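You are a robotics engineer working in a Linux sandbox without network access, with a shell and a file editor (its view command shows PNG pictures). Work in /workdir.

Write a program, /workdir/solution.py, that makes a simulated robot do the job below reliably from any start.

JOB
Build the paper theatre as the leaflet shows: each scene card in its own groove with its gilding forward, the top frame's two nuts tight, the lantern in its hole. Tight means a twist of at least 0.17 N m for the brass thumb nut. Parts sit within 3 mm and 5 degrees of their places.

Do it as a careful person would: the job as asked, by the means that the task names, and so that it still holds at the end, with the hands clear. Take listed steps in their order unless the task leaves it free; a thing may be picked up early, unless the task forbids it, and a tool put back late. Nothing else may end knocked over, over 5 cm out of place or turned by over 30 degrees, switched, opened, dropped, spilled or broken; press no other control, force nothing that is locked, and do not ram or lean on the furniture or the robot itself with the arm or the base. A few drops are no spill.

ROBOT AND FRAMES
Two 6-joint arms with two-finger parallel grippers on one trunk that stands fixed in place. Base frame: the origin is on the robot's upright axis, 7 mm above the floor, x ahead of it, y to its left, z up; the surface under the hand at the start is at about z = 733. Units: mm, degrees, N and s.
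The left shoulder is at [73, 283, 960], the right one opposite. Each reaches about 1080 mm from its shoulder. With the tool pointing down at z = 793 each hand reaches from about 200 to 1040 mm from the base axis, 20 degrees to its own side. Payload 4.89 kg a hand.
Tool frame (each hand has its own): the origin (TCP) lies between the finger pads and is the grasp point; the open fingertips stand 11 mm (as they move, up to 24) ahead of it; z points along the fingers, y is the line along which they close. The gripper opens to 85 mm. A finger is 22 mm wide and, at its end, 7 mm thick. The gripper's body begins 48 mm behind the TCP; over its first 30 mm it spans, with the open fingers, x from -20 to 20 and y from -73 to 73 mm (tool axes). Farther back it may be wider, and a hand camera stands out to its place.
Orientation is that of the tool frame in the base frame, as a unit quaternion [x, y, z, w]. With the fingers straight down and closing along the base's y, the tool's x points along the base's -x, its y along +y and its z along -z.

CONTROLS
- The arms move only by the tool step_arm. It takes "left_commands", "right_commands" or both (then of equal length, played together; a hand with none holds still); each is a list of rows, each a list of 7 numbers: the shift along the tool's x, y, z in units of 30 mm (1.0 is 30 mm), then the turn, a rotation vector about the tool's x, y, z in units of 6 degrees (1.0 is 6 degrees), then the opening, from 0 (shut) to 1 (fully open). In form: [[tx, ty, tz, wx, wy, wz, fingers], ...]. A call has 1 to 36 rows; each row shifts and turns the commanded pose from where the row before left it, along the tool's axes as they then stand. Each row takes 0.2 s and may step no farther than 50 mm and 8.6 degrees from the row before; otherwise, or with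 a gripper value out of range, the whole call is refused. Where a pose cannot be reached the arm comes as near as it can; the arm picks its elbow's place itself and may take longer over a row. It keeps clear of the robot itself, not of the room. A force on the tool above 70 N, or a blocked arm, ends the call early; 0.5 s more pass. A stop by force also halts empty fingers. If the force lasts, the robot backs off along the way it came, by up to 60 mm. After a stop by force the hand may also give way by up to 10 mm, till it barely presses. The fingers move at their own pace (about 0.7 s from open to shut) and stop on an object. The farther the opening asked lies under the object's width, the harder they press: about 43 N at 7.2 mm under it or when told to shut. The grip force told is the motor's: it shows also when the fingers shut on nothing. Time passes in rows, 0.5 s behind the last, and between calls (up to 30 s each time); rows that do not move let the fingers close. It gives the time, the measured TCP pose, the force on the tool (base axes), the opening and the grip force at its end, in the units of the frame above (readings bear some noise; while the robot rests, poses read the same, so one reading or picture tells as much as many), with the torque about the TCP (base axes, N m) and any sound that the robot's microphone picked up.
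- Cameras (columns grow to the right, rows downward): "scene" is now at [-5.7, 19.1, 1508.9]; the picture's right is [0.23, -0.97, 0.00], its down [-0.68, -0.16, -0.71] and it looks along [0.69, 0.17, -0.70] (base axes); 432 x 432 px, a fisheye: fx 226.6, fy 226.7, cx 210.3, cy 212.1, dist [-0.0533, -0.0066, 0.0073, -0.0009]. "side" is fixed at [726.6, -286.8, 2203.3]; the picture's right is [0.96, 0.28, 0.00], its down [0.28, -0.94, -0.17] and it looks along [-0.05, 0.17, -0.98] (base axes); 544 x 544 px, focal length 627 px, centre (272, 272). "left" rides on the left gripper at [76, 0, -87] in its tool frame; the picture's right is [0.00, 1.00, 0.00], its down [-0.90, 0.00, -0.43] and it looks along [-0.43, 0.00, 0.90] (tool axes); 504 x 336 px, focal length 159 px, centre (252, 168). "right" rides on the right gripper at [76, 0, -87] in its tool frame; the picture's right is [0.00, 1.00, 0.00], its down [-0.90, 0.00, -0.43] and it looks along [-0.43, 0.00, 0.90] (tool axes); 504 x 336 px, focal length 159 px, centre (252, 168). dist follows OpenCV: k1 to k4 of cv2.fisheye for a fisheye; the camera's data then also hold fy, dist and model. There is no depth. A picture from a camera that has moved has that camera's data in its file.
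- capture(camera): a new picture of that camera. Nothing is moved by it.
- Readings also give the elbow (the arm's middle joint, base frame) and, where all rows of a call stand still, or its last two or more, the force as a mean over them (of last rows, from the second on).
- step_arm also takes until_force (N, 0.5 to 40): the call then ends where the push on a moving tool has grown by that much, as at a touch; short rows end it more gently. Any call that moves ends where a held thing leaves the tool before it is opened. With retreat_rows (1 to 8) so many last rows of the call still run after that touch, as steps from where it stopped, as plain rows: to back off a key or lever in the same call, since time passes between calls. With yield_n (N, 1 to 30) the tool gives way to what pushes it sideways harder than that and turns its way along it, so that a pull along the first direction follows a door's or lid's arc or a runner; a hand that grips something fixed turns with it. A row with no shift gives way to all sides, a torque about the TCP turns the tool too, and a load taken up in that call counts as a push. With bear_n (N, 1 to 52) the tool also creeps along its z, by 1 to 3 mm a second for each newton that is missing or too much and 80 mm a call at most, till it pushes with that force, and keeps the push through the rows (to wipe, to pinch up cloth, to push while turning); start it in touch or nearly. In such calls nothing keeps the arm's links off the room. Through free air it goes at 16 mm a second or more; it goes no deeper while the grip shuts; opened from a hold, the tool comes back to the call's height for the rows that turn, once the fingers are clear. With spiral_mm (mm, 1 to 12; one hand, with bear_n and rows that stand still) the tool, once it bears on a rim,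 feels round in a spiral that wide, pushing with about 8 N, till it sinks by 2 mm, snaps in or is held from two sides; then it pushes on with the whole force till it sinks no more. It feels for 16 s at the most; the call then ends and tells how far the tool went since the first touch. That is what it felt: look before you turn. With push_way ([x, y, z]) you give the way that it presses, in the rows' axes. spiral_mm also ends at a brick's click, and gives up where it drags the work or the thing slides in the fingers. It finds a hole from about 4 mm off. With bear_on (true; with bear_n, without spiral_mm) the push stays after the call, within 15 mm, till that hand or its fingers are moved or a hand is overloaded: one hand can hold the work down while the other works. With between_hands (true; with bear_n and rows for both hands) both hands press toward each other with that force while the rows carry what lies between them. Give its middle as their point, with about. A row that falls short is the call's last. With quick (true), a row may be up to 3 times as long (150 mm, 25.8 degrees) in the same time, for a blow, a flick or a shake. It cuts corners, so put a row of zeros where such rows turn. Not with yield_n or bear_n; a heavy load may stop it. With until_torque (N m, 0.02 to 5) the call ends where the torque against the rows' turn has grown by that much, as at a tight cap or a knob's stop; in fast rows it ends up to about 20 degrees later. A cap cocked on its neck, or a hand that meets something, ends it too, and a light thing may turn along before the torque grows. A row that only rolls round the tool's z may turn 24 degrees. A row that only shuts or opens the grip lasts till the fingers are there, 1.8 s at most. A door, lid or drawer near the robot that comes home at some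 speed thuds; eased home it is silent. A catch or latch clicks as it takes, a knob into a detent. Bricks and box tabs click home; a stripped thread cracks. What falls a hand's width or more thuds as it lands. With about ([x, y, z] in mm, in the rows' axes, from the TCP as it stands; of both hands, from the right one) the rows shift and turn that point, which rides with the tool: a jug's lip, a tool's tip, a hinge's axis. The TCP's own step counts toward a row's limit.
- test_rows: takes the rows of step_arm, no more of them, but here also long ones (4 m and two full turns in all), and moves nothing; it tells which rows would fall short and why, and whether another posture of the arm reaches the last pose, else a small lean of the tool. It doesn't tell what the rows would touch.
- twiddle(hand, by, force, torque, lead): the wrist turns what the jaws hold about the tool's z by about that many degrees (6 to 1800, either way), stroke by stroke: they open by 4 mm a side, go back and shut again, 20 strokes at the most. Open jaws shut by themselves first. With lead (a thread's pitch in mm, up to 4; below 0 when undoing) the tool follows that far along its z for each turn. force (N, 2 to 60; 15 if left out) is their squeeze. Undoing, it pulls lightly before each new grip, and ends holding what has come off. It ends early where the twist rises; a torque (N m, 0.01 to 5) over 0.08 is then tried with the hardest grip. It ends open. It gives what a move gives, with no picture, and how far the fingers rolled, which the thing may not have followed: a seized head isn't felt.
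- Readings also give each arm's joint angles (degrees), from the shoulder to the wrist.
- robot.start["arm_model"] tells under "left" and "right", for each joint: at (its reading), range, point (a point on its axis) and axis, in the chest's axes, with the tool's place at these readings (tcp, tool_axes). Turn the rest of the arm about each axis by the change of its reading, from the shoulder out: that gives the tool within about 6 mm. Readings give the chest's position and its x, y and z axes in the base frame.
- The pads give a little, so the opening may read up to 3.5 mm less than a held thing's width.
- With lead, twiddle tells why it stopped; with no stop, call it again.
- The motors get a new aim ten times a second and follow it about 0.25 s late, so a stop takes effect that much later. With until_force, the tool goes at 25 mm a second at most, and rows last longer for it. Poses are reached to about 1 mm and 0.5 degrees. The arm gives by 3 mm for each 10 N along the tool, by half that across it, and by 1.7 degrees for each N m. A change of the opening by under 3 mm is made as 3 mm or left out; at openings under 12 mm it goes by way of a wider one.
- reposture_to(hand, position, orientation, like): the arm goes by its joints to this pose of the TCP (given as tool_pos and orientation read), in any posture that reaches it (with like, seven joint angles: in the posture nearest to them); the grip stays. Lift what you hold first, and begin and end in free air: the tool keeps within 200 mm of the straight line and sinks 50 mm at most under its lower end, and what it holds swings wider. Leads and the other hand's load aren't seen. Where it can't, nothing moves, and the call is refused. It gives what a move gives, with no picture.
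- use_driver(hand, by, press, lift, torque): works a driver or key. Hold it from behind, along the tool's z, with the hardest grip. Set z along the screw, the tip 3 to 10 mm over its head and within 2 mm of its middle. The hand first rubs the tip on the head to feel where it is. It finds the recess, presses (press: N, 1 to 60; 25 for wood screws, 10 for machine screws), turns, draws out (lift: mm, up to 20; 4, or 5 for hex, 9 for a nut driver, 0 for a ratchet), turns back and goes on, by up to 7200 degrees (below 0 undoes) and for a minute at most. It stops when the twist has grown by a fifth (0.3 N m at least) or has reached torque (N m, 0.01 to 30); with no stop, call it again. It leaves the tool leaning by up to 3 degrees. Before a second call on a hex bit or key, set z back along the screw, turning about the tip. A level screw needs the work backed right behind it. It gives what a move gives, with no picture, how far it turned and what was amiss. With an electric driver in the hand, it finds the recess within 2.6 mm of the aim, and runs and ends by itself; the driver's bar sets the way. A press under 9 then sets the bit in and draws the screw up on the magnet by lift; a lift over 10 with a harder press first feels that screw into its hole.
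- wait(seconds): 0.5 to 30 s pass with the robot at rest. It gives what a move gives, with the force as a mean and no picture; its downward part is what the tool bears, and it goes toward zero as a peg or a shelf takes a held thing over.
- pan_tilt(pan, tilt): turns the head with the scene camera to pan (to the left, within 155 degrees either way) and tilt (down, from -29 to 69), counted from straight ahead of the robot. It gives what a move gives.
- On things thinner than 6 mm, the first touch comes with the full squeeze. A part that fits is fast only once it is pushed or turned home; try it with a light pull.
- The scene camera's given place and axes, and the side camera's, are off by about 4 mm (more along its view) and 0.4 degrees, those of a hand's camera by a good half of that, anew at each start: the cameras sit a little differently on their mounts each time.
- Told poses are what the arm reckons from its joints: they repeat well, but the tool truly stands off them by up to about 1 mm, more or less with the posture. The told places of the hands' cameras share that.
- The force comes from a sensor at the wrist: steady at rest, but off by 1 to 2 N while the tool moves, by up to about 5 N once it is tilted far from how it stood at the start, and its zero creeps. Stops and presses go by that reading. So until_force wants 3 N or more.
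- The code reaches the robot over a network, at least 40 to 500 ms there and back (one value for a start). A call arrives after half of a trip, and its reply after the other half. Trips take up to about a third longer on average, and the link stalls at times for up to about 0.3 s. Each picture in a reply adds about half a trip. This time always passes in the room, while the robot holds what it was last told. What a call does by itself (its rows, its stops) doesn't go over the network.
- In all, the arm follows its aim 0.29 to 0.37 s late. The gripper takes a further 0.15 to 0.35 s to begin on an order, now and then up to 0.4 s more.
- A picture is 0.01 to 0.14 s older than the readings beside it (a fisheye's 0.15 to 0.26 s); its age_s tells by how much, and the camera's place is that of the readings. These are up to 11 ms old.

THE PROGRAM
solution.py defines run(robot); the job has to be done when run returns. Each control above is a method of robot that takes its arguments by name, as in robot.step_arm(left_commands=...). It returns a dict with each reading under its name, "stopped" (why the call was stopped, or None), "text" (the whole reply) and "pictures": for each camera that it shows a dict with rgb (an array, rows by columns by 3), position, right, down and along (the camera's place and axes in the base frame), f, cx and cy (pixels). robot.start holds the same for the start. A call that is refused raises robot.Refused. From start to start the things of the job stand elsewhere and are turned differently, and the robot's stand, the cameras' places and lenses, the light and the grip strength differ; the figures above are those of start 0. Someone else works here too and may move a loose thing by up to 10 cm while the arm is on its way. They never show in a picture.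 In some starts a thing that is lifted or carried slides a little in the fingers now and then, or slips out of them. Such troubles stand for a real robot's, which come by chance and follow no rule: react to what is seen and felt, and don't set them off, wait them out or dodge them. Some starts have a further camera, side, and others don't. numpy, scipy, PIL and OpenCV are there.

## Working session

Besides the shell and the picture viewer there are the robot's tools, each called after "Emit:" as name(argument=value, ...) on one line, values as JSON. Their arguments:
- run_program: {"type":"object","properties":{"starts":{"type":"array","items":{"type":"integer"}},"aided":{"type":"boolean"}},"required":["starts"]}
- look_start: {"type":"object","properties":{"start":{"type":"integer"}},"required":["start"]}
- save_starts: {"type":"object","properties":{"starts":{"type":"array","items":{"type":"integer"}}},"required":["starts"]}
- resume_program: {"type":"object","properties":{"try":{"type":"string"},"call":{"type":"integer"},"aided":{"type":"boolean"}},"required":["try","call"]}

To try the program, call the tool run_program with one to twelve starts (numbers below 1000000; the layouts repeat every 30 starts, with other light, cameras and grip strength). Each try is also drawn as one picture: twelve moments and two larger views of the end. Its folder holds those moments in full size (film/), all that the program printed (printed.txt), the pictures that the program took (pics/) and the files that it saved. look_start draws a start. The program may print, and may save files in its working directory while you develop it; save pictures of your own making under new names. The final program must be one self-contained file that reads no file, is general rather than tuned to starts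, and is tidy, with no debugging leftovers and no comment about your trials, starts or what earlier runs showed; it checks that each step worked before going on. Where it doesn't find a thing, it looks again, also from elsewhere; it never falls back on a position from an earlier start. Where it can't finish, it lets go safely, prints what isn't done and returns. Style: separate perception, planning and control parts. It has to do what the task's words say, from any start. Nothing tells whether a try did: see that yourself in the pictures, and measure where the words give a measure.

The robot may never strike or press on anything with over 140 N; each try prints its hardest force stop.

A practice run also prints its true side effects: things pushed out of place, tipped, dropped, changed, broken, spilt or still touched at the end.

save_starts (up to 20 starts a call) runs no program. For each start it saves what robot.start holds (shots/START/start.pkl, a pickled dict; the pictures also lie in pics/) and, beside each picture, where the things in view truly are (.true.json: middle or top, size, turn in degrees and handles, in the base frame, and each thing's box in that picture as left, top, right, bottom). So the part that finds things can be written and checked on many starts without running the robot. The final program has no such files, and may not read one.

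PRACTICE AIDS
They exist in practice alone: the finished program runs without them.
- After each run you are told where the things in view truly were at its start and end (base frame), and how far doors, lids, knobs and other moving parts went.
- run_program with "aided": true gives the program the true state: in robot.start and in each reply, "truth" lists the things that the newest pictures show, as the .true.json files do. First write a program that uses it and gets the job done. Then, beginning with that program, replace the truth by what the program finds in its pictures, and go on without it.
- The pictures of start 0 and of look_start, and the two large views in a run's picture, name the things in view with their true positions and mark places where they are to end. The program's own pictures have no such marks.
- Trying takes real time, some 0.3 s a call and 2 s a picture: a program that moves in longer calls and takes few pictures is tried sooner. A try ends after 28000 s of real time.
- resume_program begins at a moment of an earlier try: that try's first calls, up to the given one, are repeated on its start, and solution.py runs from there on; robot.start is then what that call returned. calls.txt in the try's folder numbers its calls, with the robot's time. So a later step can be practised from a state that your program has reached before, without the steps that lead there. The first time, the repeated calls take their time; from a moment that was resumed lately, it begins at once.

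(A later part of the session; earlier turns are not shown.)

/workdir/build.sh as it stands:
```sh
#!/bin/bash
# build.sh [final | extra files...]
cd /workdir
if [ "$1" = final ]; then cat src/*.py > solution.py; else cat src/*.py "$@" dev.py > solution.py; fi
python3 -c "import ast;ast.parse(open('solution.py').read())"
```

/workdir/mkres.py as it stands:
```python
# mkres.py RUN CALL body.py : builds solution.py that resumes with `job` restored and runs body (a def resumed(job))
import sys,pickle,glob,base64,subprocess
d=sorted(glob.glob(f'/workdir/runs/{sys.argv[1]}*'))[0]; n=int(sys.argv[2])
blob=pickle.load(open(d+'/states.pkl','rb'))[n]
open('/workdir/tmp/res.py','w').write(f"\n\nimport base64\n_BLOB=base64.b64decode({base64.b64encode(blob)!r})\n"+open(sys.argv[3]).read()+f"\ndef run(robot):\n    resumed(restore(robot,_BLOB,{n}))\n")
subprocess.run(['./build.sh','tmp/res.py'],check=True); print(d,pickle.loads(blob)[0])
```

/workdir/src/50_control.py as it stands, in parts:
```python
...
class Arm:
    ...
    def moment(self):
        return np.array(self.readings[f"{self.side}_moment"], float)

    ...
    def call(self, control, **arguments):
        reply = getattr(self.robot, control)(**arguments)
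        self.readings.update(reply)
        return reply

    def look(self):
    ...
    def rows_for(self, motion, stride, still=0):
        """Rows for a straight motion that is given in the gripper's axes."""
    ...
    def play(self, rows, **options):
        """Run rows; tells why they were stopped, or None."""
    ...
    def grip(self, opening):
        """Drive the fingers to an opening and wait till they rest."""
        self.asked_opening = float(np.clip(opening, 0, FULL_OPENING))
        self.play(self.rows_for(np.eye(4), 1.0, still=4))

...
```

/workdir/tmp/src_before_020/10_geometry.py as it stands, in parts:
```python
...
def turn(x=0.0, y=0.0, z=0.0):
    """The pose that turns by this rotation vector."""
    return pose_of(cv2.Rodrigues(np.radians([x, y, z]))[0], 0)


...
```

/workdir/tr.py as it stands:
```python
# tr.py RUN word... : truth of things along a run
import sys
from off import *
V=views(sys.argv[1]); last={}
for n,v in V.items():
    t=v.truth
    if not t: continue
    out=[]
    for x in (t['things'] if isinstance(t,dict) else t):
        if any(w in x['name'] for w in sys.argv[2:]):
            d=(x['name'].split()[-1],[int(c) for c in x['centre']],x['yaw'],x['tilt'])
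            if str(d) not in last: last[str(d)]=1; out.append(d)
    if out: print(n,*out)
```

```bash
cd /workdir; python3 sm.py 021 | cut -c1-260; for r in 12 13 14 15; do echo == $r; grep twiddle runs/021_start$r/log.txt | sed -E "s/ n=0//; s/'lead': 1.0, //; s/F=.*M=/M=/; s/the twist rose to the torque/ROSE/" | cut -c1-190 | tail -n +4; done
```

```text
021_start10  | lantern@423 [] cpu 25.3
021_start11 [wall 1@23 p1 h2 ] [wall -1@60 p1 h2 ] [card forest@180 p3 h1 EVENT#190 EVENT#203 gone211] [frame@317 p1 h2 ] [nut -1@360 p1 h4 unseated unseated unseated retake unseated unseated unseated retake unseated unseated unseated retake unseated unseated 
021_start12 [card fence@188 p2 h1 EVENT#195] [nut -1@310 p1 h2 ] | tighten_nuts@373 ["TROUBLE ('the nuts do not stay tight',) ['run:1594', 'run:1479', 'g:1545', 'tighten_nuts:1457']"] cpu 25.42
021_start13 [wall -1@53 p1 h2 ] [frame@284 p2 h1 gone289] [nut -1@321 p1 h2 ] | tighten_nuts@388 ["TROUBLE ('the nuts do not stay tight',) ['run:1594', 'run:1479', 'g:1545', 'tighten_nuts:1457']"] cpu 27.07
021_start14 [frame@274 p2 h1 ] [tighten_nuts@359 p0 h0 EVENT#444] | tighten_nuts@359 ["TROUBLE ('the nuts do not stay tight',) ['run:1594', 'run:1479', 'g:1545', 'tighten_nuts:1457']"] cpu 33.56
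021_start15 [wall -1@49 p1 h2 ] [card fence@191 p2 h1 EVENT#200] | lantern@426 [] cpu 25.98
021_start16 [nut 1@317 p2 h1 ] | lantern@417 [] cpu 29.56
021_start17 [card sky@72 p3 h6 EVENT#80 SETDOWN gone178] | card sky@72 ["TROUBLE ('the sky was not found',) ['g:1545', 'fit_card:1403', 'fit:1377', 'locate:1218']"] cpu 21.42
== 12
#391 t=982.1 right twiddle {'by': 720, 'torque': 0.22} p=[661.6 -88.6 892.5] w=37.8 M=[0.05 0.08 0.04]  fingers rolled: 720.0 | strokes: 6
#393 t=1035.7 right twiddle {'by': 720, 'torque': 0.22} p=[661.6 -88.7 889.5] w=37.8 M=[0.04 0.05 0.03]  fingers rolled: 720.0 | strokes: 6
#394 t=1087.2 right twiddle {'by': 720, 'torque': 0.22} p=[661.4 -88.  887.7] w=37.8 M=[0.02 0.1  0.03]  fingers rolled: 720.0 | strokes: 6
#396 t=1103.7 right twiddle {'by': 720, 'torque': 0.22} p=[661.3 -87.9 887.3] w=37.8 M=[0.04 0.09 0.03] the twist at the wrist rose to the torque asked for fingers rolled: 40.0 | strokes: 2
#397 t=1111.6 right twiddle {'by': 45, 'torque': 0.28} p=[661.2 -87.8 887.4] w=37.8 M=[0.09 0.1  0.02]  fingers rolled: 45.0 | strokes: 1
#408 t=1191.5 right twiddle {'by': 720, 'torque': 0.22} p=[ 644.  -263.6  888.4] w=38.1 M=[0.06 0.1  0.03] the twist at the wrist rose to the torque asked for fingers rolled: 439.0 | strokes
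#409 t=1206.6 right twiddle {'by': 45, 'torque': 0.28} p=[ 644.4 -263.6  888.3] w=37.8 M=[0.07 0.1  0.03]  fingers rolled: 45.0 | strokes: 2
#417 t=1236.5 right twiddle {'by': 720, 'torque': 0.22} p=[661.3 -88.8 887.9] w=37.8 M=[0.04 0.08 0.03] the twist at the wrist rose to the torque asked for fingers rolled: 46.0 | strokes: 2
#418 t=1244.2 right twiddle {'by': 45, 'torque': 0.28} p=[661.3 -88.7 887.8] w=37.8 M=[0.   0.05 0.05]  fingers rolled: 45.0 | strokes: 1
#427 t=1326.0 right twiddle {'by': 720, 'torque': 0.22} p=[ 643.8 -263.6  886. ] w=37.8 M=[-0.02  0.03  0.01]  fingers rolled: 690.0 | strokes: 8
#429 t=1389.1 right twiddle {'by': 720, 'torque': 0.22} p=[ 643.  -263.9  887. ] w=36.8 M=[0.08 0.09 0.03]  fingers rolled: 398.0 | strokes: 7
#431 t=1404.5 right twiddle {'by': 720, 'torque': 0.22} p=[ 644.1 -263.6  887.7] w=38.1 M=[0.02 0.07 0.02] the twist at the wrist rose to the torque asked for fingers rolled: 21.0 | strokes:
#432 t=1412.2 right twiddle {'by': 45, 'torque': 0.28} p=[ 644.2 -263.3  887.6] w=37.8 M=[0.04 0.05 0.01]  fingers rolled: 45.0 | strokes: 1
#440 t=1443.3 right twiddle {'by': 720, 'torque': 0.22} p=[662.3 -88.2 887.7] w=37.8 M=[0.06 0.1  0.02] the twist at the wrist rose to the torque asked for fingers rolled: 51.0 | strokes: 2
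#441 t=1451.3 right twiddle {'by': 45, 'torque': 0.28} p=[662.4 -88.  887.6] w=37.8 M=[0.06 0.09 0.02]  fingers rolled: 45.0 | strokes: 1
#450 t=1500.2 right twiddle {'by': 720, 'torque': 0.22} p=[ 643.9 -263.1  886.8] w=38.1 M=[0.02 0.04 0.01] the twist at the wrist rose to the torque asked for fingers rolled: 152.0 | strokes
#451 t=1507.3 right twiddle {'by': 45, 'torque': 0.28} p=[ 643.8 -263.2  886.7] w=37.8 M=[0.05 0.   0.02]  fingers rolled: 45.0 | strokes: 1
#462 t=1540.8 right twiddle {'by': 720, 'torque': 0.22} p=[661.1 -88.4 888.5] w=37.8 M=[-0.01 -0.04  0.02] the twist at the wrist rose to the torque asked for fingers rolled: 51.0 | strokes:
#463 t=1549.0 right twiddle {'by': 45, 'torque': 0.28} p=[661.5 -88.4 888.4] w=37.8 M=[ 0.06 -0.01  0.03]  fingers rolled: 45.0 | strokes: 1
#476 t=1585.0 right twiddle {'by': 720, 'torque': 0.22} p=[ 643.6 -264.4  887.4] w=38.1 M=[-0.02  0.07  0.03] the twist at the wrist rose to the torque asked for fingers rolled: 42.0 | strok
#477 t=1592.8 right twiddle {'by': 45, 'torque': 0.28} p=[ 643.3 -264.6  887.3] w=37.8 M=[0.01 0.06 0.03]  fingers rolled: 45.0 | strokes: 1
== 13
#412 t=1065.1 left twiddle {'by': 720, 'torque': 0.22} p=[615.4  31.2 891.9] w=37.6 M=[-0.06  0.02  0.  ]  fingers rolled: 720.0 | strokes: 6
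#414 t=1119.3 left twiddle {'by': 720, 'torque': 0.22} p=[616.   31.1 890.1] w=37.6 M=[0.03 0.1  0.  ]  fingers rolled: 720.0 | strokes: 6
#416 t=1173.7 left twiddle {'by': 720, 'torque': 0.22} p=[615.5  30.8 888.6] w=37.6 M=[ 0.    0.05 -0.01]  fingers rolled: 720.0 | strokes: 6
#418 t=1191.1 left twiddle {'by': 720, 'torque': 0.22} p=[615.8  30.2 887.8] w=38.1 M=[-0.08  0.    0.  ] the twist at the wrist rose to the torque asked for fingers rolled: 39.0 | strokes: 
#419 t=1199.3 left twiddle {'by': 45, 'torque': 0.28} p=[615.9  30.1 887.7] w=37.6 M=[-0.05  0.03 -0.02]  fingers rolled: 45.0 | strokes: 1
#431 t=1260.6 right twiddle {'by': 720, 'torque': 0.22} p=[ 613.7 -145.   889.2] w=38.1 M=[0.04 0.04 0.04] the twist at the wrist rose to the torque asked for fingers rolled: 341.0 | strokes
#432 t=1269.1 right twiddle {'by': 45, 'torque': 0.28} p=[ 613.6 -145.1  889.2] w=37.6 M=[0.03 0.02 0.03]  fingers rolled: 45.0 | strokes: 1
#446 t=1324.7 left twiddle {'by': 720, 'torque': 0.22} p=[615.6  30.6 888.3] w=38.1 M=[0.06 0.   0.01] the twist at the wrist rose to the torque asked for fingers rolled: 171.0 | strokes: 4
#447 t=1332.5 left twiddle {'by': 45, 'torque': 0.28} p=[615.6  31.  888.3] w=38.1 M=[-0.01 -0.01  0.01]  fingers rolled: 45.0 | strokes: 1
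#458 t=1366.8 right twiddle {'by': 720, 'torque': 0.22} p=[ 613.5 -145.1  887.8] w=37.6 M=[0.   0.03 0.06] the twist at the wrist rose to the torque asked for fingers rolled: 0.0 | strokes: 
#459 t=1374.6 right twiddle {'by': 45, 'torque': 0.28} p=[ 613.6 -144.9  887.8] w=36.7 M=[ 0.02 -0.03  0.03]  fingers rolled: 45.0 | strokes: 1
#468 t=1421.2 left twiddle {'by': 720, 'torque': 0.22} p=[615.9  30.4 887.9] w=38.1 M=[0.01 0.03 0.  ] the twist at the wrist rose to the torque asked for fingers rolled: 171.0 | strokes: 4
#469 t=1429.6 left twiddle {'by': 45, 'torque': 0.28} p=[615.9  30.8 887.9] w=38.1 M=[0.03 0.05 0.01]  fingers rolled: 45.0 | strokes: 1
#482 t=1492.3 right twiddle {'by': 720, 'torque': 0.22} p=[ 613.9 -145.2  888.3] w=38.1 M=[0.01 0.04 0.01] the twist at the wrist rose to the torque asked for fingers rolled: 181.0 | strokes
#483 t=1500.5 right twiddle {'by': 45, 'torque': 0.28} p=[ 613.8 -145.1  888.4] w=38.1 M=[-0.01  0.04  0.01]  fingers rolled: 45.0 | strokes: 1
#494 t=1538.2 left twiddle {'by': 720, 'torque': 0.22} p=[616.4  30.6 888.2] w=38.1 M=[ 0.05  0.09 -0.01] the twist at the wrist rose to the torque asked for fingers rolled: 33.0 | strokes: 
#495 t=1546.0 left twiddle {'by': 45, 'torque': 0.28} p=[616.5  30.4 888.2] w=38.1 M=[0.04 0.04 0.02]  fingers rolled: 45.0 | strokes: 1
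#505 t=1585.1 right twiddle {'by': 720, 'torque': 0.22} p=[ 613.5 -144.7  886.9] w=37.6 M=[0.   0.01 0.04] the twist at the wrist rose to the torque asked for fingers rolled: 40.0 | strokes:
#506 t=1593.5 right twiddle {'by': 45, 'torque': 0.28} p=[ 613.5 -144.8  886.8] w=37.6 M=[-0.01 -0.03  0.03]  fingers rolled: 45.0 | strokes: 1
== 14
#379 t=920.0 right twiddle {'by': 720, 'torque': 0.22} p=[ 758.3 -139.9  880.7] w=37.6 M=[0.03 0.   0.02]  fingers rolled: 720.0 | strokes: 6
#381 t=973.9 right twiddle {'by': 720, 'torque': 0.22} p=[ 758.8 -140.3  879.2] w=37.6 M=[-0.11  0.03  0.03]  fingers rolled: 720.0 | strokes: 6
#383 t=1026.6 right twiddle {'by': 720, 'torque': 0.22} p=[ 759.2 -140.2  877.2] w=37.6 M=[0.   0.02 0.02]  fingers rolled: 720.0 | strokes: 6
#385 t=1068.9 right twiddle {'by': 720, 'torque': 0.22} p=[ 758.5 -140.7  877.1] w=38.0 M=[-0.15 -0.01  0.02] the twist at the wrist rose to the torque asked for fingers rolled: 323.0 | stro
#386 t=1076.4 right twiddle {'by': 45, 'torque': 0.28} p=[ 758.3 -140.4  877.1] w=38.0 M=[0.01 0.01 0.  ]  fingers rolled: 45.0 | strokes: 1
#394 t=1134.6 right twiddle {'by': 720, 'torque': 0.22} p=[ 740.5 -316.4  876.9] w=38.0 M=[0.   0.03 0.01] the twist at the wrist rose to the torque asked for fingers rolled: 332.0 | strokes
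#395 t=1142.5 right twiddle {'by': 45, 'torque': 0.28} p=[ 740.4 -316.5  876.7] w=38.0 M=[-0.06  0.02  0.  ]  fingers rolled: 45.0 | strokes: 1
#403 t=1192.6 right twiddle {'by': 720, 'torque': 0.22} p=[ 759.3 -141.6  876.3] w=37.0 M=[-0.07  0.05  0.02] the twist at the wrist rose to the torque asked for fingers rolled: 100.0 | stro
#404 t=1200.5 right twiddle {'by': 45, 'torque': 0.28} p=[ 759.3 -141.8  876.3] w=38.0 M=[-0.14  0.12 -0.01]  fingers rolled: 45.0 | strokes: 1
#416 t=1259.8 right twiddle {'by': 720, 'torque': 0.22} p=[ 740.6 -316.5  876.2] w=37.6 M=[-0.09  0.01  0.02] the twist at the wrist rose to the torque asked for fingers rolled: 321.0 | stro
#417 t=1267.1 right twiddle {'by': 45, 'torque': 0.28} p=[ 740.8 -316.8  876.1] w=37.6 M=[-0.06 -0.05  0.01]  fingers rolled: 45.0 | strokes: 1
#425 t=1341.5 right twiddle {'by': 720, 'torque': 0.22} p=[ 760.3 -141.5  876.3] w=38.0 M=[-0.05 -0.01  0.03] the twist at the wrist rose to the torque asked for fingers rolled: 386.0 | stro
#426 t=1349.1 right twiddle {'by': 45, 'torque': 0.28} p=[ 760.2 -141.3  876.2] w=38.0 M=[-0.12 -0.02  0.01]  fingers rolled: 45.0 | strokes: 1
#435 t=1404.2 right twiddle {'by': 720, 'torque': 0.22} p=[ 739.7 -316.2  875.8] w=38.0 M=[-0.09  0.06  0.01] the twist at the wrist rose to the torque asked for fingers rolled: 332.0 | stro
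#436 t=1412.0 right twiddle {'by': 45, 'torque': 0.28} p=[ 739.9 -316.   875.8] w=38.0 M=[ 0.03 -0.03  0.02]  fingers rolled: 45.0 | strokes: 1
#444 t=1463.1 right twiddle {'by': 720, 'torque': 0.22} p=[ 760.  -141.5  877.2] w=37.3 M=[-0.01  0.    0.02] it turns too hard, or the strokes slip, at about 0.20 N m fingers rolled: 99.0 |
#446 t=1541.1 right twiddle {'by': 720, 'torque': 0.22} p=[ 760.1 -141.3  876. ] w=38.0 M=[-0.04  0.02  0.01]  fingers rolled: 720.0 | strokes: 9
#448 t=1585.6 right twiddle {'by': 720, 'torque': 0.22} p=[ 759.8 -141.3  876.2] w=38.0 M=[-0.11 -0.05  0.02] the twist at the wrist rose to the torque asked for fingers rolled: 277.0 | stro
#449 t=1593.1 right twiddle {'by': 45, 'torque': 0.28} p=[ 759.9 -141.3  876.2] w=38.0 M=[-0.11 -0.04 -0.01]  fingers rolled: 45.0 | strokes: 1
#462 t=1626.9 right twiddle {'by': 720, 'torque': 0.22} p=[ 739.4 -316.2  876.8] w=37.3 M=[-0.1   0.    0.02] the twist at the wrist rose to the torque asked for fingers rolled: 1.0 | stroke
#463 t=1634.8 right twiddle {'by': 45, 'torque': 0.28} p=[ 739.4 -316.1  876.8] w=38.0 M=[-0.07  0.    0.01]  fingers rolled: 45.0 | strokes: 1
== 15
#386 t=1003.8 right twiddle {'by': 720, 'torque': 0.22} p=[757.5  -5.6 880. ] w=38.1 M=[ 0.08 -0.07  0.  ]  fingers rolled: 720.0 | strokes: 6
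#388 t=1058.6 right twiddle {'by': 720, 'torque': 0.22} p=[757.5  -5.6 878.5] w=37.7 M=[ 0.03 -0.05  0.  ]  fingers rolled: 720.0 | strokes: 6
#390 t=1112.9 right twiddle {'by': 720, 'torque': 0.22} p=[756.9  -5.6 875.6] w=37.7 M=[ 0.06 -0.09 -0.02]  fingers rolled: 720.0 | strokes: 6
#392 t=1130.1 right twiddle {'by': 720, 'torque': 0.22} p=[758.4  -5.4 875.9] w=37.7 M=[ 0.06 -0.04  0.02] the twist at the wrist rose to the torque asked for fingers rolled: 41.0 | strokes:
#393 t=1147.1 right twiddle {'by': 45, 'torque': 0.28} p=[758.7  -5.5 875.8] w=37.7 M=[-0.01 -0.07  0.  ]  fingers rolled: 45.0 | strokes: 2
#401 t=1212.7 right twiddle {'by': 720, 'torque': 0.22} p=[ 744.7 -180.6  875.2] w=37.7 M=[ 0.05 -0.1   0.  ] the twist at the wrist rose to the torque asked for fingers rolled: 382.0 | stro
#402 t=1220.0 right twiddle {'by': 45, 'torque': 0.28} p=[ 744.5 -180.4  875.1] w=37.7 M=[ 0.06 -0.06  0.01]  fingers rolled: 45.0 | strokes: 1
#412 t=1250.7 right twiddle {'by': 720, 'torque': 0.22} p=[757.4  -5.  875.8] w=37.7 M=[ 0.08 -0.1   0.  ] the twist at the wrist rose to the torque asked for fingers rolled: 7.0 | strokes: 
#413 t=1267.9 right twiddle {'by': 45, 'torque': 0.28} p=[757.3  -5.7 875.8] w=36.6 M=[ 0.02 -0.1   0.02]  fingers rolled: 45.0 | strokes: 2
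#423 t=1296.7 right twiddle {'by': 720, 'torque': 0.22} p=[ 744.3 -181.   875.4] w=38.1 M=[ 0.04 -0.06  0.02] the twist at the wrist rose to the torque asked for fingers rolled: 0.0 | stroke
#424 t=1304.9 right twiddle {'by': 45, 'torque': 0.28} p=[ 744.2 -180.9  875.3] w=38.1 M=[ 0.07 -0.07  0.01]  fingers rolled: 45.0 | strokes: 1
```

```bash
cd /workdir && python3 tr.py 021_start17 sky; awk '/STATE.*sky/,0' runs/021_start17/log.txt | grep -v "   fit" | cut -c1-200 | head -14; echo; awk '/STATE.*nut/,0' runs/021_start11/log.txt | grep -v "   fit Gr" | cut -c1-200 | head -60
```

```text
3 ('card', [691, -171, 783], -83.0, 1)
84 ('card', [689, -158, 783], -83.0, 4)
98 ('card', [780, 63, 934], -83.0, 0)
100 ('card', [778, 86, 896], -83.0, 4)
105 ('card', [780, 62, 931], -83.0, 4)
107 ('card', [778, 86, 895], -83.0, 4)
117 ('card', [780, 62, 931], -83.0, 3)
119 ('card', [777, 87, 895], -83.0, 2)
129 ('card', [779, 62, 931], -83.0, 3)
131 ('card', [778, 88, 895], -83.0, 1)
141 ('card', [779, 63, 931], -83.0, 2)
153 ('card', [780, 63, 930], -83.0, 2)
155 ('card', [777, 88, 895], -83.0, 1)
165 ('card', [685, -160, 827], -84.0, 1)
178 ('card', [733, -154, 755], -84.0, 90)
STATE 72 ('fit_card', 'sky')
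PLAN sky [ -52.16 -235.11   74.15   -0.07   -1.3    -0.13] left grasp [-0.   15.   12.51] pick -83.61 put -89.72 lean 0.0 2.35
#73 t=152.2 left step_arm n=5  p=[ 429.2  518.3 1052.5] w=21.3 F=[-0.1  0.4 -0.1] M=[-0.06 -0.03 -0.02]  
#74 t=157.0 right step_arm n=20  p=[ 428.6 -519.3 1050.8] w=24.5 F=[-0.2  0.1  0.3] M=[-0.02  0.01  0.01]  
#75 t=162.6 left step_arm n=24  p=[ 687.8 -157.3  883.2] w=21.3 F=[0.1 0.1 0.6] M=[0.   0.01 0.02]  
TAKE
#77 t=164.1 left step_arm n=2  p=[ 688.4 -156.6  858.9] w=21.7 F=[0.1 0.  0.9] M=[-0.01  0.02  0.01]  
#78 t=166.6 left step_arm n=9 {'until_force': 5} p=[ 689.2 -156.9  837.7] w=21.3 F=[0.1 0.1 0.8] M=[0.01 0.   0.  ]  
#79 t=169.0 left step_arm n=5  p=[ 689.5 -156.8  837.8] w=2.8 F=[0.5 0.1 1.1] M=[ 0.04 -0.04  0.03]  
#80 t=171.4 left step_arm n=17  p=[ 689.1 -156.9  889. ] w=0.0 F=[0.  0.2 0.3] M=[-0.03  0.01  0.  ] stopped in row 10 (left hand): the held thing left the tool 
SLIPPED ('a part slipped out of the left hand',) ['_tk2:1584', 'take:1235', 'move:1075', 'play:1064']
#81 t=174.2 right step_arm n=5  p=[ 429.  -519.3 1050.8] w=85.0 F=[-0.6  0.2  0. ] M=[-0.03 -0.06  0.  ]  
#82 t=179.8 left step_arm n=24  p=[ 430.5  520.1 1051. ] w=0.0 F=[ 0.2 -0.4  0.4] M=[0.06 0.02 0.01]  
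#83 t=183.3 right step_arm n=14  p=[ 670.4 -173.7  942. ] w=85.0 F=[-0.6 -0.4  0.2] M=[ 0.03 -0.07 -0.01]  

STATE 360 ('fit_nut', -1)
PLAN nut [165.87 301.49  -3.96   0.    -0.    -0.12] left grasp [-8.3   0.   16.56] pick -6.14 put -30.0 lean 20.0 0.58
#361 t=786.5 left step_arm n=5  p=[ 431.6  521.  1064.4] w=42.4 F=[-0.4  0.  -0.1] M=[-0.01 -0.04  0.01]  
#362 t=790.8 right step_arm n=16  p=[ 429.4 -518.3 1067.6] w=27.6 F=[0.2 0.3 0.1] M=[-0.03  0.05  0.01]  
#363 t=796.5 left step_arm n=24  p=[938.1 106.2 825. ] w=42.4 F=[-0.1  0.1 -0.2] M=[-0.03 -0.02  0.01]  
   fit Nut views=[364] x=[ 0.22  0.32  0.49 -0.   -0.01 -0.  ] sd=[0.59 0.22 0.64 0.1  0.1  0.1 ] sup=0.96 n=47
TAKE
#365 t=798.1 left step_arm n=2  p=[938.1 106.3 798.4] w=42.4 F=[-0.2  0.3 -0.8] M=[-0.07 -0.05  0.  ]  
#366 t=800.0 left step_arm n=4  p=[938.2 106.4 798.7] w=42.4 F=[ 0.2 -0.1 -0.3] M=[-0.02 -0.01  0.01]  
#367 t=802.5 left step_arm n=8 {'until_force': 5} p=[938.2 106.4 781.3] w=42.4 F=[ 0.5  0.3 -0.2] M=[-0.08  0.08  0.  ]  
#368 t=804.8 left step_arm n=5  p=[938.3 106.5 780.3] w=24.4 F=[-0.1 -0.1  0.3] M=[0.   0.04 0.02]  
#369 t=807.3 left step_arm n=8  p=[937.9 105.8 820.6] w=24.4 F=[ 0.3  0.4 -1.2] M=[-0.09  0.02 -0.04]  
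#370 t=811.3 left step_arm n=16  p=[ 752.9 -237.1  931.3] w=24.4 F=[-0.2  0.  -1.2] M=[-0.07 -0.07 -0.01]  
   fit Nut views=[371] x=[ 0.02 -0.   -0.54  0.   -0.   -0.  ] sd=[0.29 0.   0.54 0.   0.   0.  ] sup=0.85 n=33
   fit Nut views=[371] x=[ 0.03 -0.02 -0.56  0.02 -0.05 -0.01] sd=[0.29 0.19 0.47 0.3  0.29 0.3 ] sup=0.90 n=35
   fit Nut views=[371] x=[ 0.02 -0.   -0.53  0.   -0.   -0.  ] sd=[0.29 0.   0.54 0.   0.   0.  ] sup=0.85 n=33
   fit Nut views=[371] x=[ 0.03 -0.02 -0.56  0.02 -0.05 -0.01] sd=[0.29 0.19 0.47 0.3  0.29 0.3 ] sup=0.90 n=35
INHAND Nut 371 [ 0.02 -0.05 -0.01] TRUE nut off [-0.31  0.33  1.  ] tilt 0 est [ 0.03 -0.02 -0.56]
#372 t=813.6 left step_arm n=5  p=[ 748.2 -261.9  920.3] w=24.4 F=[-0.4  0.  -0.8] M=[-0.05 -0.08  0.  ]  
   fit Nut views=[373] x=[ 0.01 -0.   -0.48 -0.   -0.    0.  ] sd=[0.29 0.   0.54 0.   0.   0.  ] sup=0.90 n=35
   fit Nut views=[373] x=[ 0.02 -0.01 -0.44 -0.01 -0.02  0.  ] sd=[0.29 0.19 0.45 0.3  0.29 0.3 ] sup=0.95 n=37
   fit Nut views=[373] x=[ 0.01 -0.   -0.48 -0.   -0.    0.  ] sd=[0.29 0.   0.53 0.   0.   0.  ] sup=0.90 n=35
   fit Nut views=[373] x=[ 0.02 -0.   -0.44 -0.01 -0.02  0.  ] sd=[0.29 0.19 0.45 0.3  0.29 0.3 ] sup=0.95 n=37
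INHAND Nut 373 [-0.01 -0.02  0.  ] TRUE nut off [-0.62 -0.13  0.01] tilt 1 est [ 0.02 -0.   -0.44]
LINEUP [ 748.3  -261.64  901.2 ]
#374 t=815.8 left step_arm n=4  p=[ 749.3 -262.1  916.7] w=24.4 F=[-0.9  0.  -1.4] M=[-0.06 -0.17  0.03]  
#375 t=817.4 left step_arm n=4  p=[ 747.7 -261.6  916.5] w=24.4 F=[-0.6  0.1 -0.9] M=[-0.08 -0.11  0.01]  
#376 t=819.1 left step_arm n=4  p=[ 748.5 -261.9  916.9] w=24.4 F=[-0.6  0.  -0.8] M=[-0.08 -0.12  0.01]  
#377 t=820.8 left step_arm n=4  p=[ 748.7 -261.7  916.4] w=24.4 F=[-0.8  0.  -2.2] M=[-0.08 -0.18  0.01]  
#378 t=822.4 left step_arm n=4  p=[ 747.6 -261.4  916.9] w=24.4 F=[-0.6 -0.5 -0.5] M=[ 0.02 -0.11  0.03]  
#379 t=824.1 left step_arm n=4  p=[ 749.  -261.9  916.3] w=24.4 F=[-0.4  0.1 -1.1] M=[-0.08 -0.11 -0.02]  
#380 t=827.5 left step_arm n=13 {'until_force': 4} p=[ 749.  -262.1  903.8] w=24.4 F=[-0.8  0.1 -1. ] M=[-0.09 -0.12  0.02]  
#381 t=829.2 left step_arm n=8 {'until_force': 4} p=[ 748.8 -262.1  901.3] w=24.4 F=[-0.5  0.  -0.9] M=[-0.06 -0.09  0.01] stopped in row 5 (left hand): TOUCH 
#382 t=831.1 left step_arm n=5 {'bear_n': 5} p=[ 748.8 -262.1  901.3] w=24.4 F=[-1.1  0.7  5.3] M=[-0.05 -0.09  0.01]  
#383 t=833.8 left step_arm n=5  p=[ 748.8 -262.1  901.3] w=33.5 F=[-0.1  0.1 -1. ] M=[-0.08 -0.09  0.02]  
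#384 t=835.7 left step_arm n=5  p=[ 748.8 -262.1  927.8] w=33.5 F=[-0.9  0.3 -1.2] M=[-0.12 -0.19  0.  ]  
#385 t=838.4 left step_arm n=8  p=[ 721.5 -173.9  927.8] w=33.5 F=[ 0.1 -0.2 -0.3] M=[ 0.02  0.02 -0.01]  
   fit Nut views=[386] x=[0. 0. 0. 0. 0. 0.] sd=[1.  1.  1.5 0.5 0.5 0.7] sup=0.00 n=0
SEATED nut None
#387 t=840.6 left step_arm n=4  p=[ 680.8 -193.   956.7] w=33.5 F=[ 0.7 -0.1  0.3] M=[0.01 0.08 0.01]  
   fit Nut views=[388] x=[0. 0. 0. 0. 0. 0.] sd=[1.  1.  1.5 0.5 0.5 0.7] sup=0.00 n=0
SEATED nut None
#389 t=842.7 left step_arm n=4  p=[ 710.2 -182.3  926.5] w=33.5 F=[-1.3 -0.1 -0.4] M=[-0.01 -0.18  0.  ]  
   fit Nut views=[390] x=[0. 0. 0. 0. 0. 0.] sd=[1.  1.  1.5 0.5 0.5 0.7] sup=0.00 n=0
SEATED nut None
#391 t=845.0 left step_arm n=5  p=[ 710.2 -182.4  926.6] w=33.5 F=[-1.2 -0.2 -0.3] M=[ 0.01 -0.17  0.  ]  
#392 t=847.5 left step_arm n=8  p=[ 748.5 -261.8  946. ] w=33.5 F=[-0.7  0.2 -1.1] M=[-0.11 -0.13 -0.01]  
TAKE
#393 t=848.8 left step_arm n=2  p=[ 748.6 -261.6  919.1] w=33.5 F=[-0.6  0.3 -0.3] M=[-0.09 -0.09  0.  ]  
#394 t=851.2 left step_arm n=8 {'until_force': 5} p=[ 748.7 -261.6  901.2] w=33.5 F=[-0.7 -0.4  0. ] M=[ 0.   -0.1   0.01]  
#395 t=853.5 left step_arm n=5  p=[ 748.6 -261.8  901.4] w=24.4 F=[-0.9 -0.6 -0.2] M=[-0.08 -0.1  -0.02]  
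#396 t=856.0 left step_arm n=8  p=[ 748.7 -261.8  941. ] w=24.4 F=[-0.3  0.3 -1.2] M=[-0.11 -0.07 -0.02]  
#397 t=857.6 left step_arm n=4  p=[ 751.5 -237.2  930.5] w=24.4 F=[-0.9  0.  -1.3] M=[-0.07 -0.17  0.03]  
   fit Nut views=[398] x=[ 0.05  0.   -0.07  0.   -0.   -0.  ] sd=[0.29 0.   0.56 0.   0.   0.  ] sup=0.79 n=31
   fit Nut views=[398] x=[ 0.06  0.07  0.1   0.02 -0.06 -0.01] sd=[0.29 0.2  0.49 0.3  0.29 0.3 ] sup=0.77 n=30
   fit Nut views=[398] x=[ 0.05  0.   -0.08  0.   -0.   -0.  ] sd=[0.29 0.   0.56 0.   0.   0.  ] sup=0.79 n=31
   fit Nut views=[398] x=[ 0.06  0.07  0.11  0.02 -0.06 -0.01] sd=[0.29 0.2  0.49 0.3  0.29 0.3 ] sup=0.77 n=30
INHAND Nut 398 [ 0.02 -0.06 -0.01] TRUE nut off [ 0.41 -0.   -0.33] tilt 1 est [0.06 0.07 0.1 ]
#399 t=860.0 left step_arm n=5  p=[ 747.7 -261.7  921. ] w=24.4 F=[-0.5  0.  -1.3] M=[-0.06 -0.11  0.02]  
   fit Nut views=[400] x=[ 0.05  0.    0.01  0.   -0.   -0.  ] sd=[0.29 0.   0.57 0.   0.   0.  ] sup=0.72 n=28
```

```bash
cd /workdir && grep -h -B1 "^SLIPPED" runs/021*/log.txt | grep "^#" | sed -E 's/F=.*stopped/stopped/' | cut -c1-140; python3 tr.py 021_start13 frame | head -3;  python3 tr.py 021_start14 frame | head -4; python3 tr.py 021_start16 nut | head -12; python3 tr.py 021_start11 forest | head -4;python3 tr.py 021_start12 fence | head -3;python3 tr.py 021_start15 fence | head -3; awk '/STATE.*frame/,0' runs/021_start14/log.txt | grep -v "   fit" | cut -c1-200 | head -20;  awk '/STATE.*nut., 1/,0' runs/021_start16/log.txt | grep -v "   fit" | cut -c1-200 | head -16
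```

```text
#190 t=412.6 right step_arm n=17  p=[ 632.6 -416.6  943.5] w=0.0 stopped in row 17 (right hand): the held thing left the tool heard: thud
#203 t=439.1 right step_arm n=17  p=[ 625.2 -416.1  888.2] w=0.0 stopped in row 7 (right hand): the held thing left the tool 
#195 t=407.1 right step_arm n=17  p=[648.6  45.2 883.3] w=0.0 stopped in row 7 (right hand): the held thing left the tool 
#200 t=432.6 left step_arm n=17  p=[742.2 158.8 862.5] w=0.0 stopped in row 5 (left hand): the held thing left the tool 
#80 t=171.4 left step_arm n=17  p=[ 689.1 -156.9  889. ] w=0.0 stopped in row 10 (left hand): the held thing left the tool 
3 ('frame', [775, -304, 750], -82.0, 0)
289 ('frame', [833, -318, 750], -82.0, 0)
292 ('frame', [871, -327, 750], -83.0, 0)
3 ('frame', [917, -533, 738], -105.0, 0)
286 ('frame', [910, -608, 738], -105.0, 0)
299 ('frame', [751, -228, 903], -96.0, 0)
301 ('frame', [750, -228, 879], -96.0, 1)
3 ('nut', [755, 419, 751], -17.0, 0) ('nut', [890, 53, 751], -135.0, 0)
302 ('nut', [746, -76, 902], -89.0, 0)
304 ('nut', [745, -100, 891], -89.0, 0)
317 ('nut', [744, -101, 872], -90.0, 0)
329 ('nut', [816, 402, 751], -17.0, 0)
341 ('nut', [747, 50, 900], -17.0, 0)
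343 ('nut', [746, 76, 891], -17.0, 0)
356 ('nut', [746, 75, 872], -17.0, 0) ('nut', [745, -101, 872], -90.0, 0)
373 ('nut', [745, -101, 867], -89.0, 0)
389 ('nut', [746, 75, 866], -59.0, 0)
399 ('nut', [744, -101, 866], -96.0, 0)
3 ('card', [634, -402, 798], -96.0, 0)
193 ('card', [632, -402, 798], -96.0, 4)
206 ('card', [632, -401, 798], -96.0, 4)
217 ('card', [766, -158, 942], -96.0, 10)
3 ('card', [651, 60, 793], -96.0, 1)
199 ('card', [650, 59, 793], -96.0, 4)
211 ('card', [639, -151, 940], -96.0, 1)
3 ('card', [742, 144, 781], -94.0, 1)
203 ('card', [744, 144, 781], -94.0, 1)
215 ('card', [733, -118, 933], -94.0, 0)
STATE 274 ('fit_frame',)
PLAN frame [ 213.19 -284.23   -6.9     0.08   -0.15   -9.05] right grasp [-57.5   -0.    17.07] pick 74.76 put 90.0 lean 0.0 2.89
#275 t=548.0 right step_arm n=6  p=[ 692.4 -221.8  909.4] w=0.0 F=[ 0.3  0.1 -0.5] M=[ 0.01  0.06 -0.01]  
#277 t=550.5 right step_arm n=5  p=[ 692.4 -221.7  909.5] w=37.0 F=[ 0.6  0.2 -0.7] M=[-0.01  0.1  -0.01]  
#278 t=554.4 right step_arm n=16  p=[ 861.1 -516.2  807.3] w=37.0 F=[0.3 0.8 0.2] M=[-0.11  0.05  0.03]  
TAKE
#280 t=555.7 right step_arm n=2  p=[ 860.7 -517.   775.4] w=37.0 F=[-0.7  0.4  0.9] M=[-0.07 -0.07  0.01]  
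#281 t=557.1 right step_arm n=4  p=[ 861.4 -517.3  775. ] w=37.0 F=[0.8 0.4 0. ] M=[-0.06  0.14  0.01]  
#282 t=559.2 right step_arm n=7 {'until_force': 5} p=[ 862.1 -517.4  765.6] w=37.0 F=[0.1 0.3 0.5] M=[-0.02  0.03  0.  ] stopped in row 7 (right hand): TOUCH 
#283 t=560.3 right step_arm n=2  p=[ 860.5 -518.4  804.3] w=37.0 F=[0.3 1.1 0.3] M=[-0.13  0.06 -0.02]  
#284 t=562.6 right step_arm n=5  p=[ 860.6 -518.1  804.2] w=85.1 F=[ 0.   0.9 -0.1] M=[-0.13  0.03 -0.01]  
#285 t=566.9 right step_arm n=18  p=[ 895.6 -529.6  940.4] w=85.1 F=[0.3 0.6 0.4] M=[-0.09  0.06 -0.01]  
#287 t=568.5 right step_arm n=4  p=[ 938.  -503.3  910.4] w=85.1 F=[ 0.1  0.  -0.6] M=[0.01 0.03 0.02]  
   spot Frame [286, 288] [ 910.01 -607.46] 406;
PLAN frame [ 215.65 -359.94   -7.98    0.2    -0.24   -8.76] right grasp [-57.5   -0.    17.07] pick 75.07 put 90.0 lean 0.0 2.89
#289 t=575.5 right step_arm n=14  p=[ 693.2 -221.9  910.8] w=85.1 F=[ 0.3  0.3 -0.4] M=[-0.04  0.02  0.  ]  
#291 t=578.0 right step_arm n=5  p=[ 693.4 -222.1  910.7] w=37.0 F=[ 0.8  0.5 -0.3] M=[-0.06  0.08 -0.01]  
#292 t=582.3 right step_arm n=18  p=[ 855.1 -593.   806.7] w=37.3 F=[-0.1  0.4  0.1] M=[-0.03  0.   -0.01]  
TAKE
#294 t=583.5 right step_arm n=2  p=[ 854.2 -592.7  774.8] w=37.3 F=[0.1 0.6 0.1] M=[-0.07  0.03  0.02]  
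STATE 317 ('fit_nut', 1)
PLAN nut [ 21.57 431.84  -4.58   0.    -0.01   0.43] left grasp [-0.    0.   14.26] pick -0.13 put -0.0 lean 0.0 3.5
#318 t=744.3 left step_arm n=5  p=[774.4 -65.  921. ] w=42.1 F=[-0.2 -0.7 -0.2] M=[ 0.11 -0.04 -0.02]  
#319 t=749.2 left step_arm n=20  p=[754.4 419.8 816.6] w=41.6 F=[ 0.  -0.9  0.1] M=[ 0.13 -0.01  0.01]  
TAKE
#321 t=751.0 left step_arm n=2  p=[755.2 419.  789.4] w=41.6 F=[-0.1 -0.9  0.1] M=[ 0.14 -0.02  0.  ]  
#322 t=752.7 left step_arm n=4  p=[754.2 419.1 789.5] w=42.1 F=[-0.3 -0.5  0.1] M=[ 0.08 -0.05  0.02]  
#323 t=755.2 left step_arm n=8 {'until_force': 5} p=[754.4 419.  771.7] w=41.6 F=[ 0.  -0.7  0.1] M=[0.12 0.   0.  ]  
#324 t=757.7 left step_arm n=5  p=[754.4 419.  771.7] w=0.0 F=[-0.1 -0.7  0.3] M=[ 0.11 -0.02  0.02]  
#325 t=760.2 left step_arm n=5  p=[754.4 419.  771.7] w=41.6 F=[-0.4 -0.8  0.3] M=[ 0.13 -0.05  0.02]  
#326 t=761.8 left step_arm n=3  p=[754.1 418.7 815.4] w=41.6 F=[ 0.1 -0.9 -0.6] M=[ 0.15  0.02 -0.01]  
#327 t=764.4 left step_arm n=5  p=[754.  418.7 815.5] w=85.1 F=[-0.3 -0.9 -0.6] M=[ 0.14 -0.04 -0.01]  
#328 t=766.9 left step_arm n=8  p=[734.5 420.7 951.3] w=85.1 F=[ 0.3 -0.8 -0.2] M=[0.12 0.03 0.  ]  
#330 t=769.1 left step_arm n=4  p=[774.9 449.2 920.9] w=85.1 F=[-0.5 -0.9  0.1] M=[ 0.13 -0.08  0.01]  
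   spot Nut [329, 331] [814.76 402.31] 94;
PLAN nut [ 81.72 415.35  -4.09  -0.    -0.    -0.  ] left grasp [-0.    0.   14.26] pick -0.56 put -0.0 lean 0.0 3.5
```

```bash
cd /workdir && cat > exp/tq.py <<'EOF'
def resumed(job):
    arm = job.arms[0]; arm.asked_opening = 38
    def yaw():
        arm.look(); T = _REC[-1]['truth']; T = T['things'] if isinstance(T, dict) else T
        return [(t['centre'][1:], t['yaw']) for t in T if 'nut' in t['name']]
    print('start', arm.wrist, arm.moment, yaw())
    for rep in range(2):
        arm.grip(0); print('grip', arm.opening, arm.readings['right_gripper_force'], arm.force, arm.moment)
        ms = []
        for k in range(8):
            arm.play(arm.rows_for(turn(z=3), 1.0, still=3)); ms.append(arm.moment[2])
        print(ms, yaw())
        r = arm.play([[0,0,0,0,0,0.25,0]] * 20, until_torque=0.3); print(r, arm.moment, arm.wrist, yaw())
        arm.grip(38); print('open', arm.moment); arm.play(arm.rows_for(turn(z=-50), 1.0, still=3))
    for f, t in ((30, 0.22), (45, 0.22), (45, 0.25), (45, 0.3), (45, 0.4)):
        r = arm.call('twiddle', hand='right', by=120, lead=1, torque=t, force=f); print(f, t, r['stopped'], r['fingers rolled'], r['strokes'], arm.wrist, yaw())
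EOF
python3 mkres.py 021_start14 359 exp/tq.py
```

```text
/workdir/runs/021_start14 ('tighten_nuts',)
```

Emit:
resume_program(try="021_start14", call=385, aided=true)

```text
start 14: the program ran to its end; ended at 1234 s after 39 calls; force stops 0; side effects: none; picture: runs/022_start14/film.png
truly, at the start (base frame, mm): grooved wall middle [797.0, 3.0, 787.0], turned 174.0 degrees; grooved wall middle [707.0, -460.0, 787.0], turned 174.0 degrees; sky scene card middle [658.0, -455.0, 782.0], turned -96.0 degrees; hill scene card middle [709.0, 12.0, 782.0], turned -96.0 degrees; town scene card middle [630.0, 21.0, 782.0], turned -96.0 degrees; forest scene card middle [620.0, -451.0, 782.0], turned -96.0 degrees; fence scene card middle [748.0, 8.0, 782.0], turned -96.0 degrees; curtain scene card middle [581.0, -447.0, 782.0], turned -96.0 degrees; arch scene card middle [668.0, 17.0, 782.0], turned -96.0 degrees; top frame middle [917.0, -533.0, 738.0], turned -105.0 degrees; toy street lantern middle [637.0, -573.0, 772.0], turned -96.0 degrees; brass thumb nut middle [891.0, 58.0, 741.0], turned 117.0 degrees; brass thumb nut middle [580.0, -197.0, 741.0], turned 99.0 degrees; theatre plinth middle [734.0, -227.0, 798.0], turned -96.0 degrees
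truly, at the end (base frame, mm): grooved wall middle [758.0, -160.0, 792.0], turned -96.0 degrees; grooved wall middle [742.0, -298.0, 792.0], turned 84.0 degrees; sky scene card middle [797.0, -235.0, 795.0], turned -96.0 degrees; hill scene card middle [781.0, -233.0, 795.0], turned -96.0 degrees; town scene card middle [765.0, -231.0, 795.0], turned -96.0 degrees; forest scene card middle [750.0, -229.0, 795.0], turned -96.0 degrees; fence scene card middle [734.0, -227.0, 795.0], turned -96.0 degrees; curtain scene card middle [718.0, -225.0, 795.0], turned -96.0 degrees; arch scene card middle [702.0, -223.0, 795.0], turned -96.0 degrees; top frame middle [750.0, -228.0, 845.0], turned -96.0 degrees; toy street lantern middle [637.0, -573.0, 772.0], turned -96.0 degrees; brass thumb nut middle [759.0, -141.0, 856.0], turned 64.0 degrees; brass thumb nut middle [740.0, -316.0, 857.0], turned 103.0 degrees; theatre plinth middle [734.0, -227.0, 798.0], turned -96.0 degrees; leaflet middle [1066.0, -176.0, 866.0], turned -82.0 degrees
start -26.6 [-0.15 -0.01  0.02] [([-141.0, 856.0], 77.0), ([-316.0, 857.0], 103.0)]
grip 24.8 21.5 [ 0.7  1.2 -0.6] [-0.11  0.09  0.03]
[np.float64(0.13), np.float64(0.09), np.float64(0.11), np.float64(0.09), np.float64(0.07), np.float64(0.03), np.float64(0.08), np.float64(0.11)] [([-141.0, 856.0], 75.0), ([-316.0, 857.0], 103.0)]
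None [-0.03 -0.02  0.14] 26.9 [([-141.0, 856.0], 72.0), ([-316.0, 857.0], 103.0)]
open [-0.09  0.01  0.04]
grip 24.8 21.6 [ 0.5  0.9 -0.9] [-0.06  0.06  0.08]
[np.float64(0.12), np.float64(0.14), np.float64(0.11), np.float64(0.1), np.float64(0.04), np.float64(0.08), np.float64(0.1), np.float64(0.13)] [([-141.0, 856.0], 71.0), ([-316.0, 857.0], 103.0)]
None [-0.09  0.02  0.14] 30.9 [([-141.0, 856.0], 69.0), ([-316.0, 857.0], 103.0)]
open [-0.13  0.03  0.01]
30 0.22 None 120.0 3 65.5 [([-141.0, 856.0], 68.0), ([-316.0, 857.0], 103.0)]
45 0.22 the twist at the wrist rose to the torque asked for 108.0 4 74.4 [([-141.0, 856.0], 67.0), ([-316.0, 857.0], 103.0)]
45 0.25 None 120.0 2 133.8 [([-141.0, 856.0], 66.0), ([-316.0, 857.0], 103.0)]
45 0.3 None 120.0 2 134.0 [([-141.0, 856.0], 65.0), ([-316.0, 857.0], 103.0)]
45 0.4 None 120.0 2 134.0 [([-141.0, 856.0], 64.0), ([-316.0, 857.0], 103.0)]
```

```bash
cd /workdir && cat > solution.py <<'EOF'
def run(robot):
    for g in (0, 0.5, 0):
        r = robot.step_arm(left_commands=[[0]*6+[g]]*6, right_commands=[[0]*6+[g]]*6)
        print(g, r['left_gripper_force'], r['right_gripper_force'], r['right_grip_width'])
EOF
ls runs/01[2-6]*/ | head -30; grep -h "gripper_force\|grip" runs/01[3-6]*/printed.txt | head; for r in 013 014 015 016; do head -c 1200 runs/${r}*/printed.txt; echo; done
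```

```text
runs/012_start1/:
calls.txt
film.png
log.txt
printed.txt
solution.py
states.pkl
views.pkl

runs/013_start1/:
calls.txt
film.png
log.txt
printed.txt
solution.py
states.pkl
views.pkl

runs/014_start1/:
calls.txt
film.png
log.txt
printed.txt
solution.py
states.pkl
views.pkl

runs/015_start1/:
calls.txt
film.png
```

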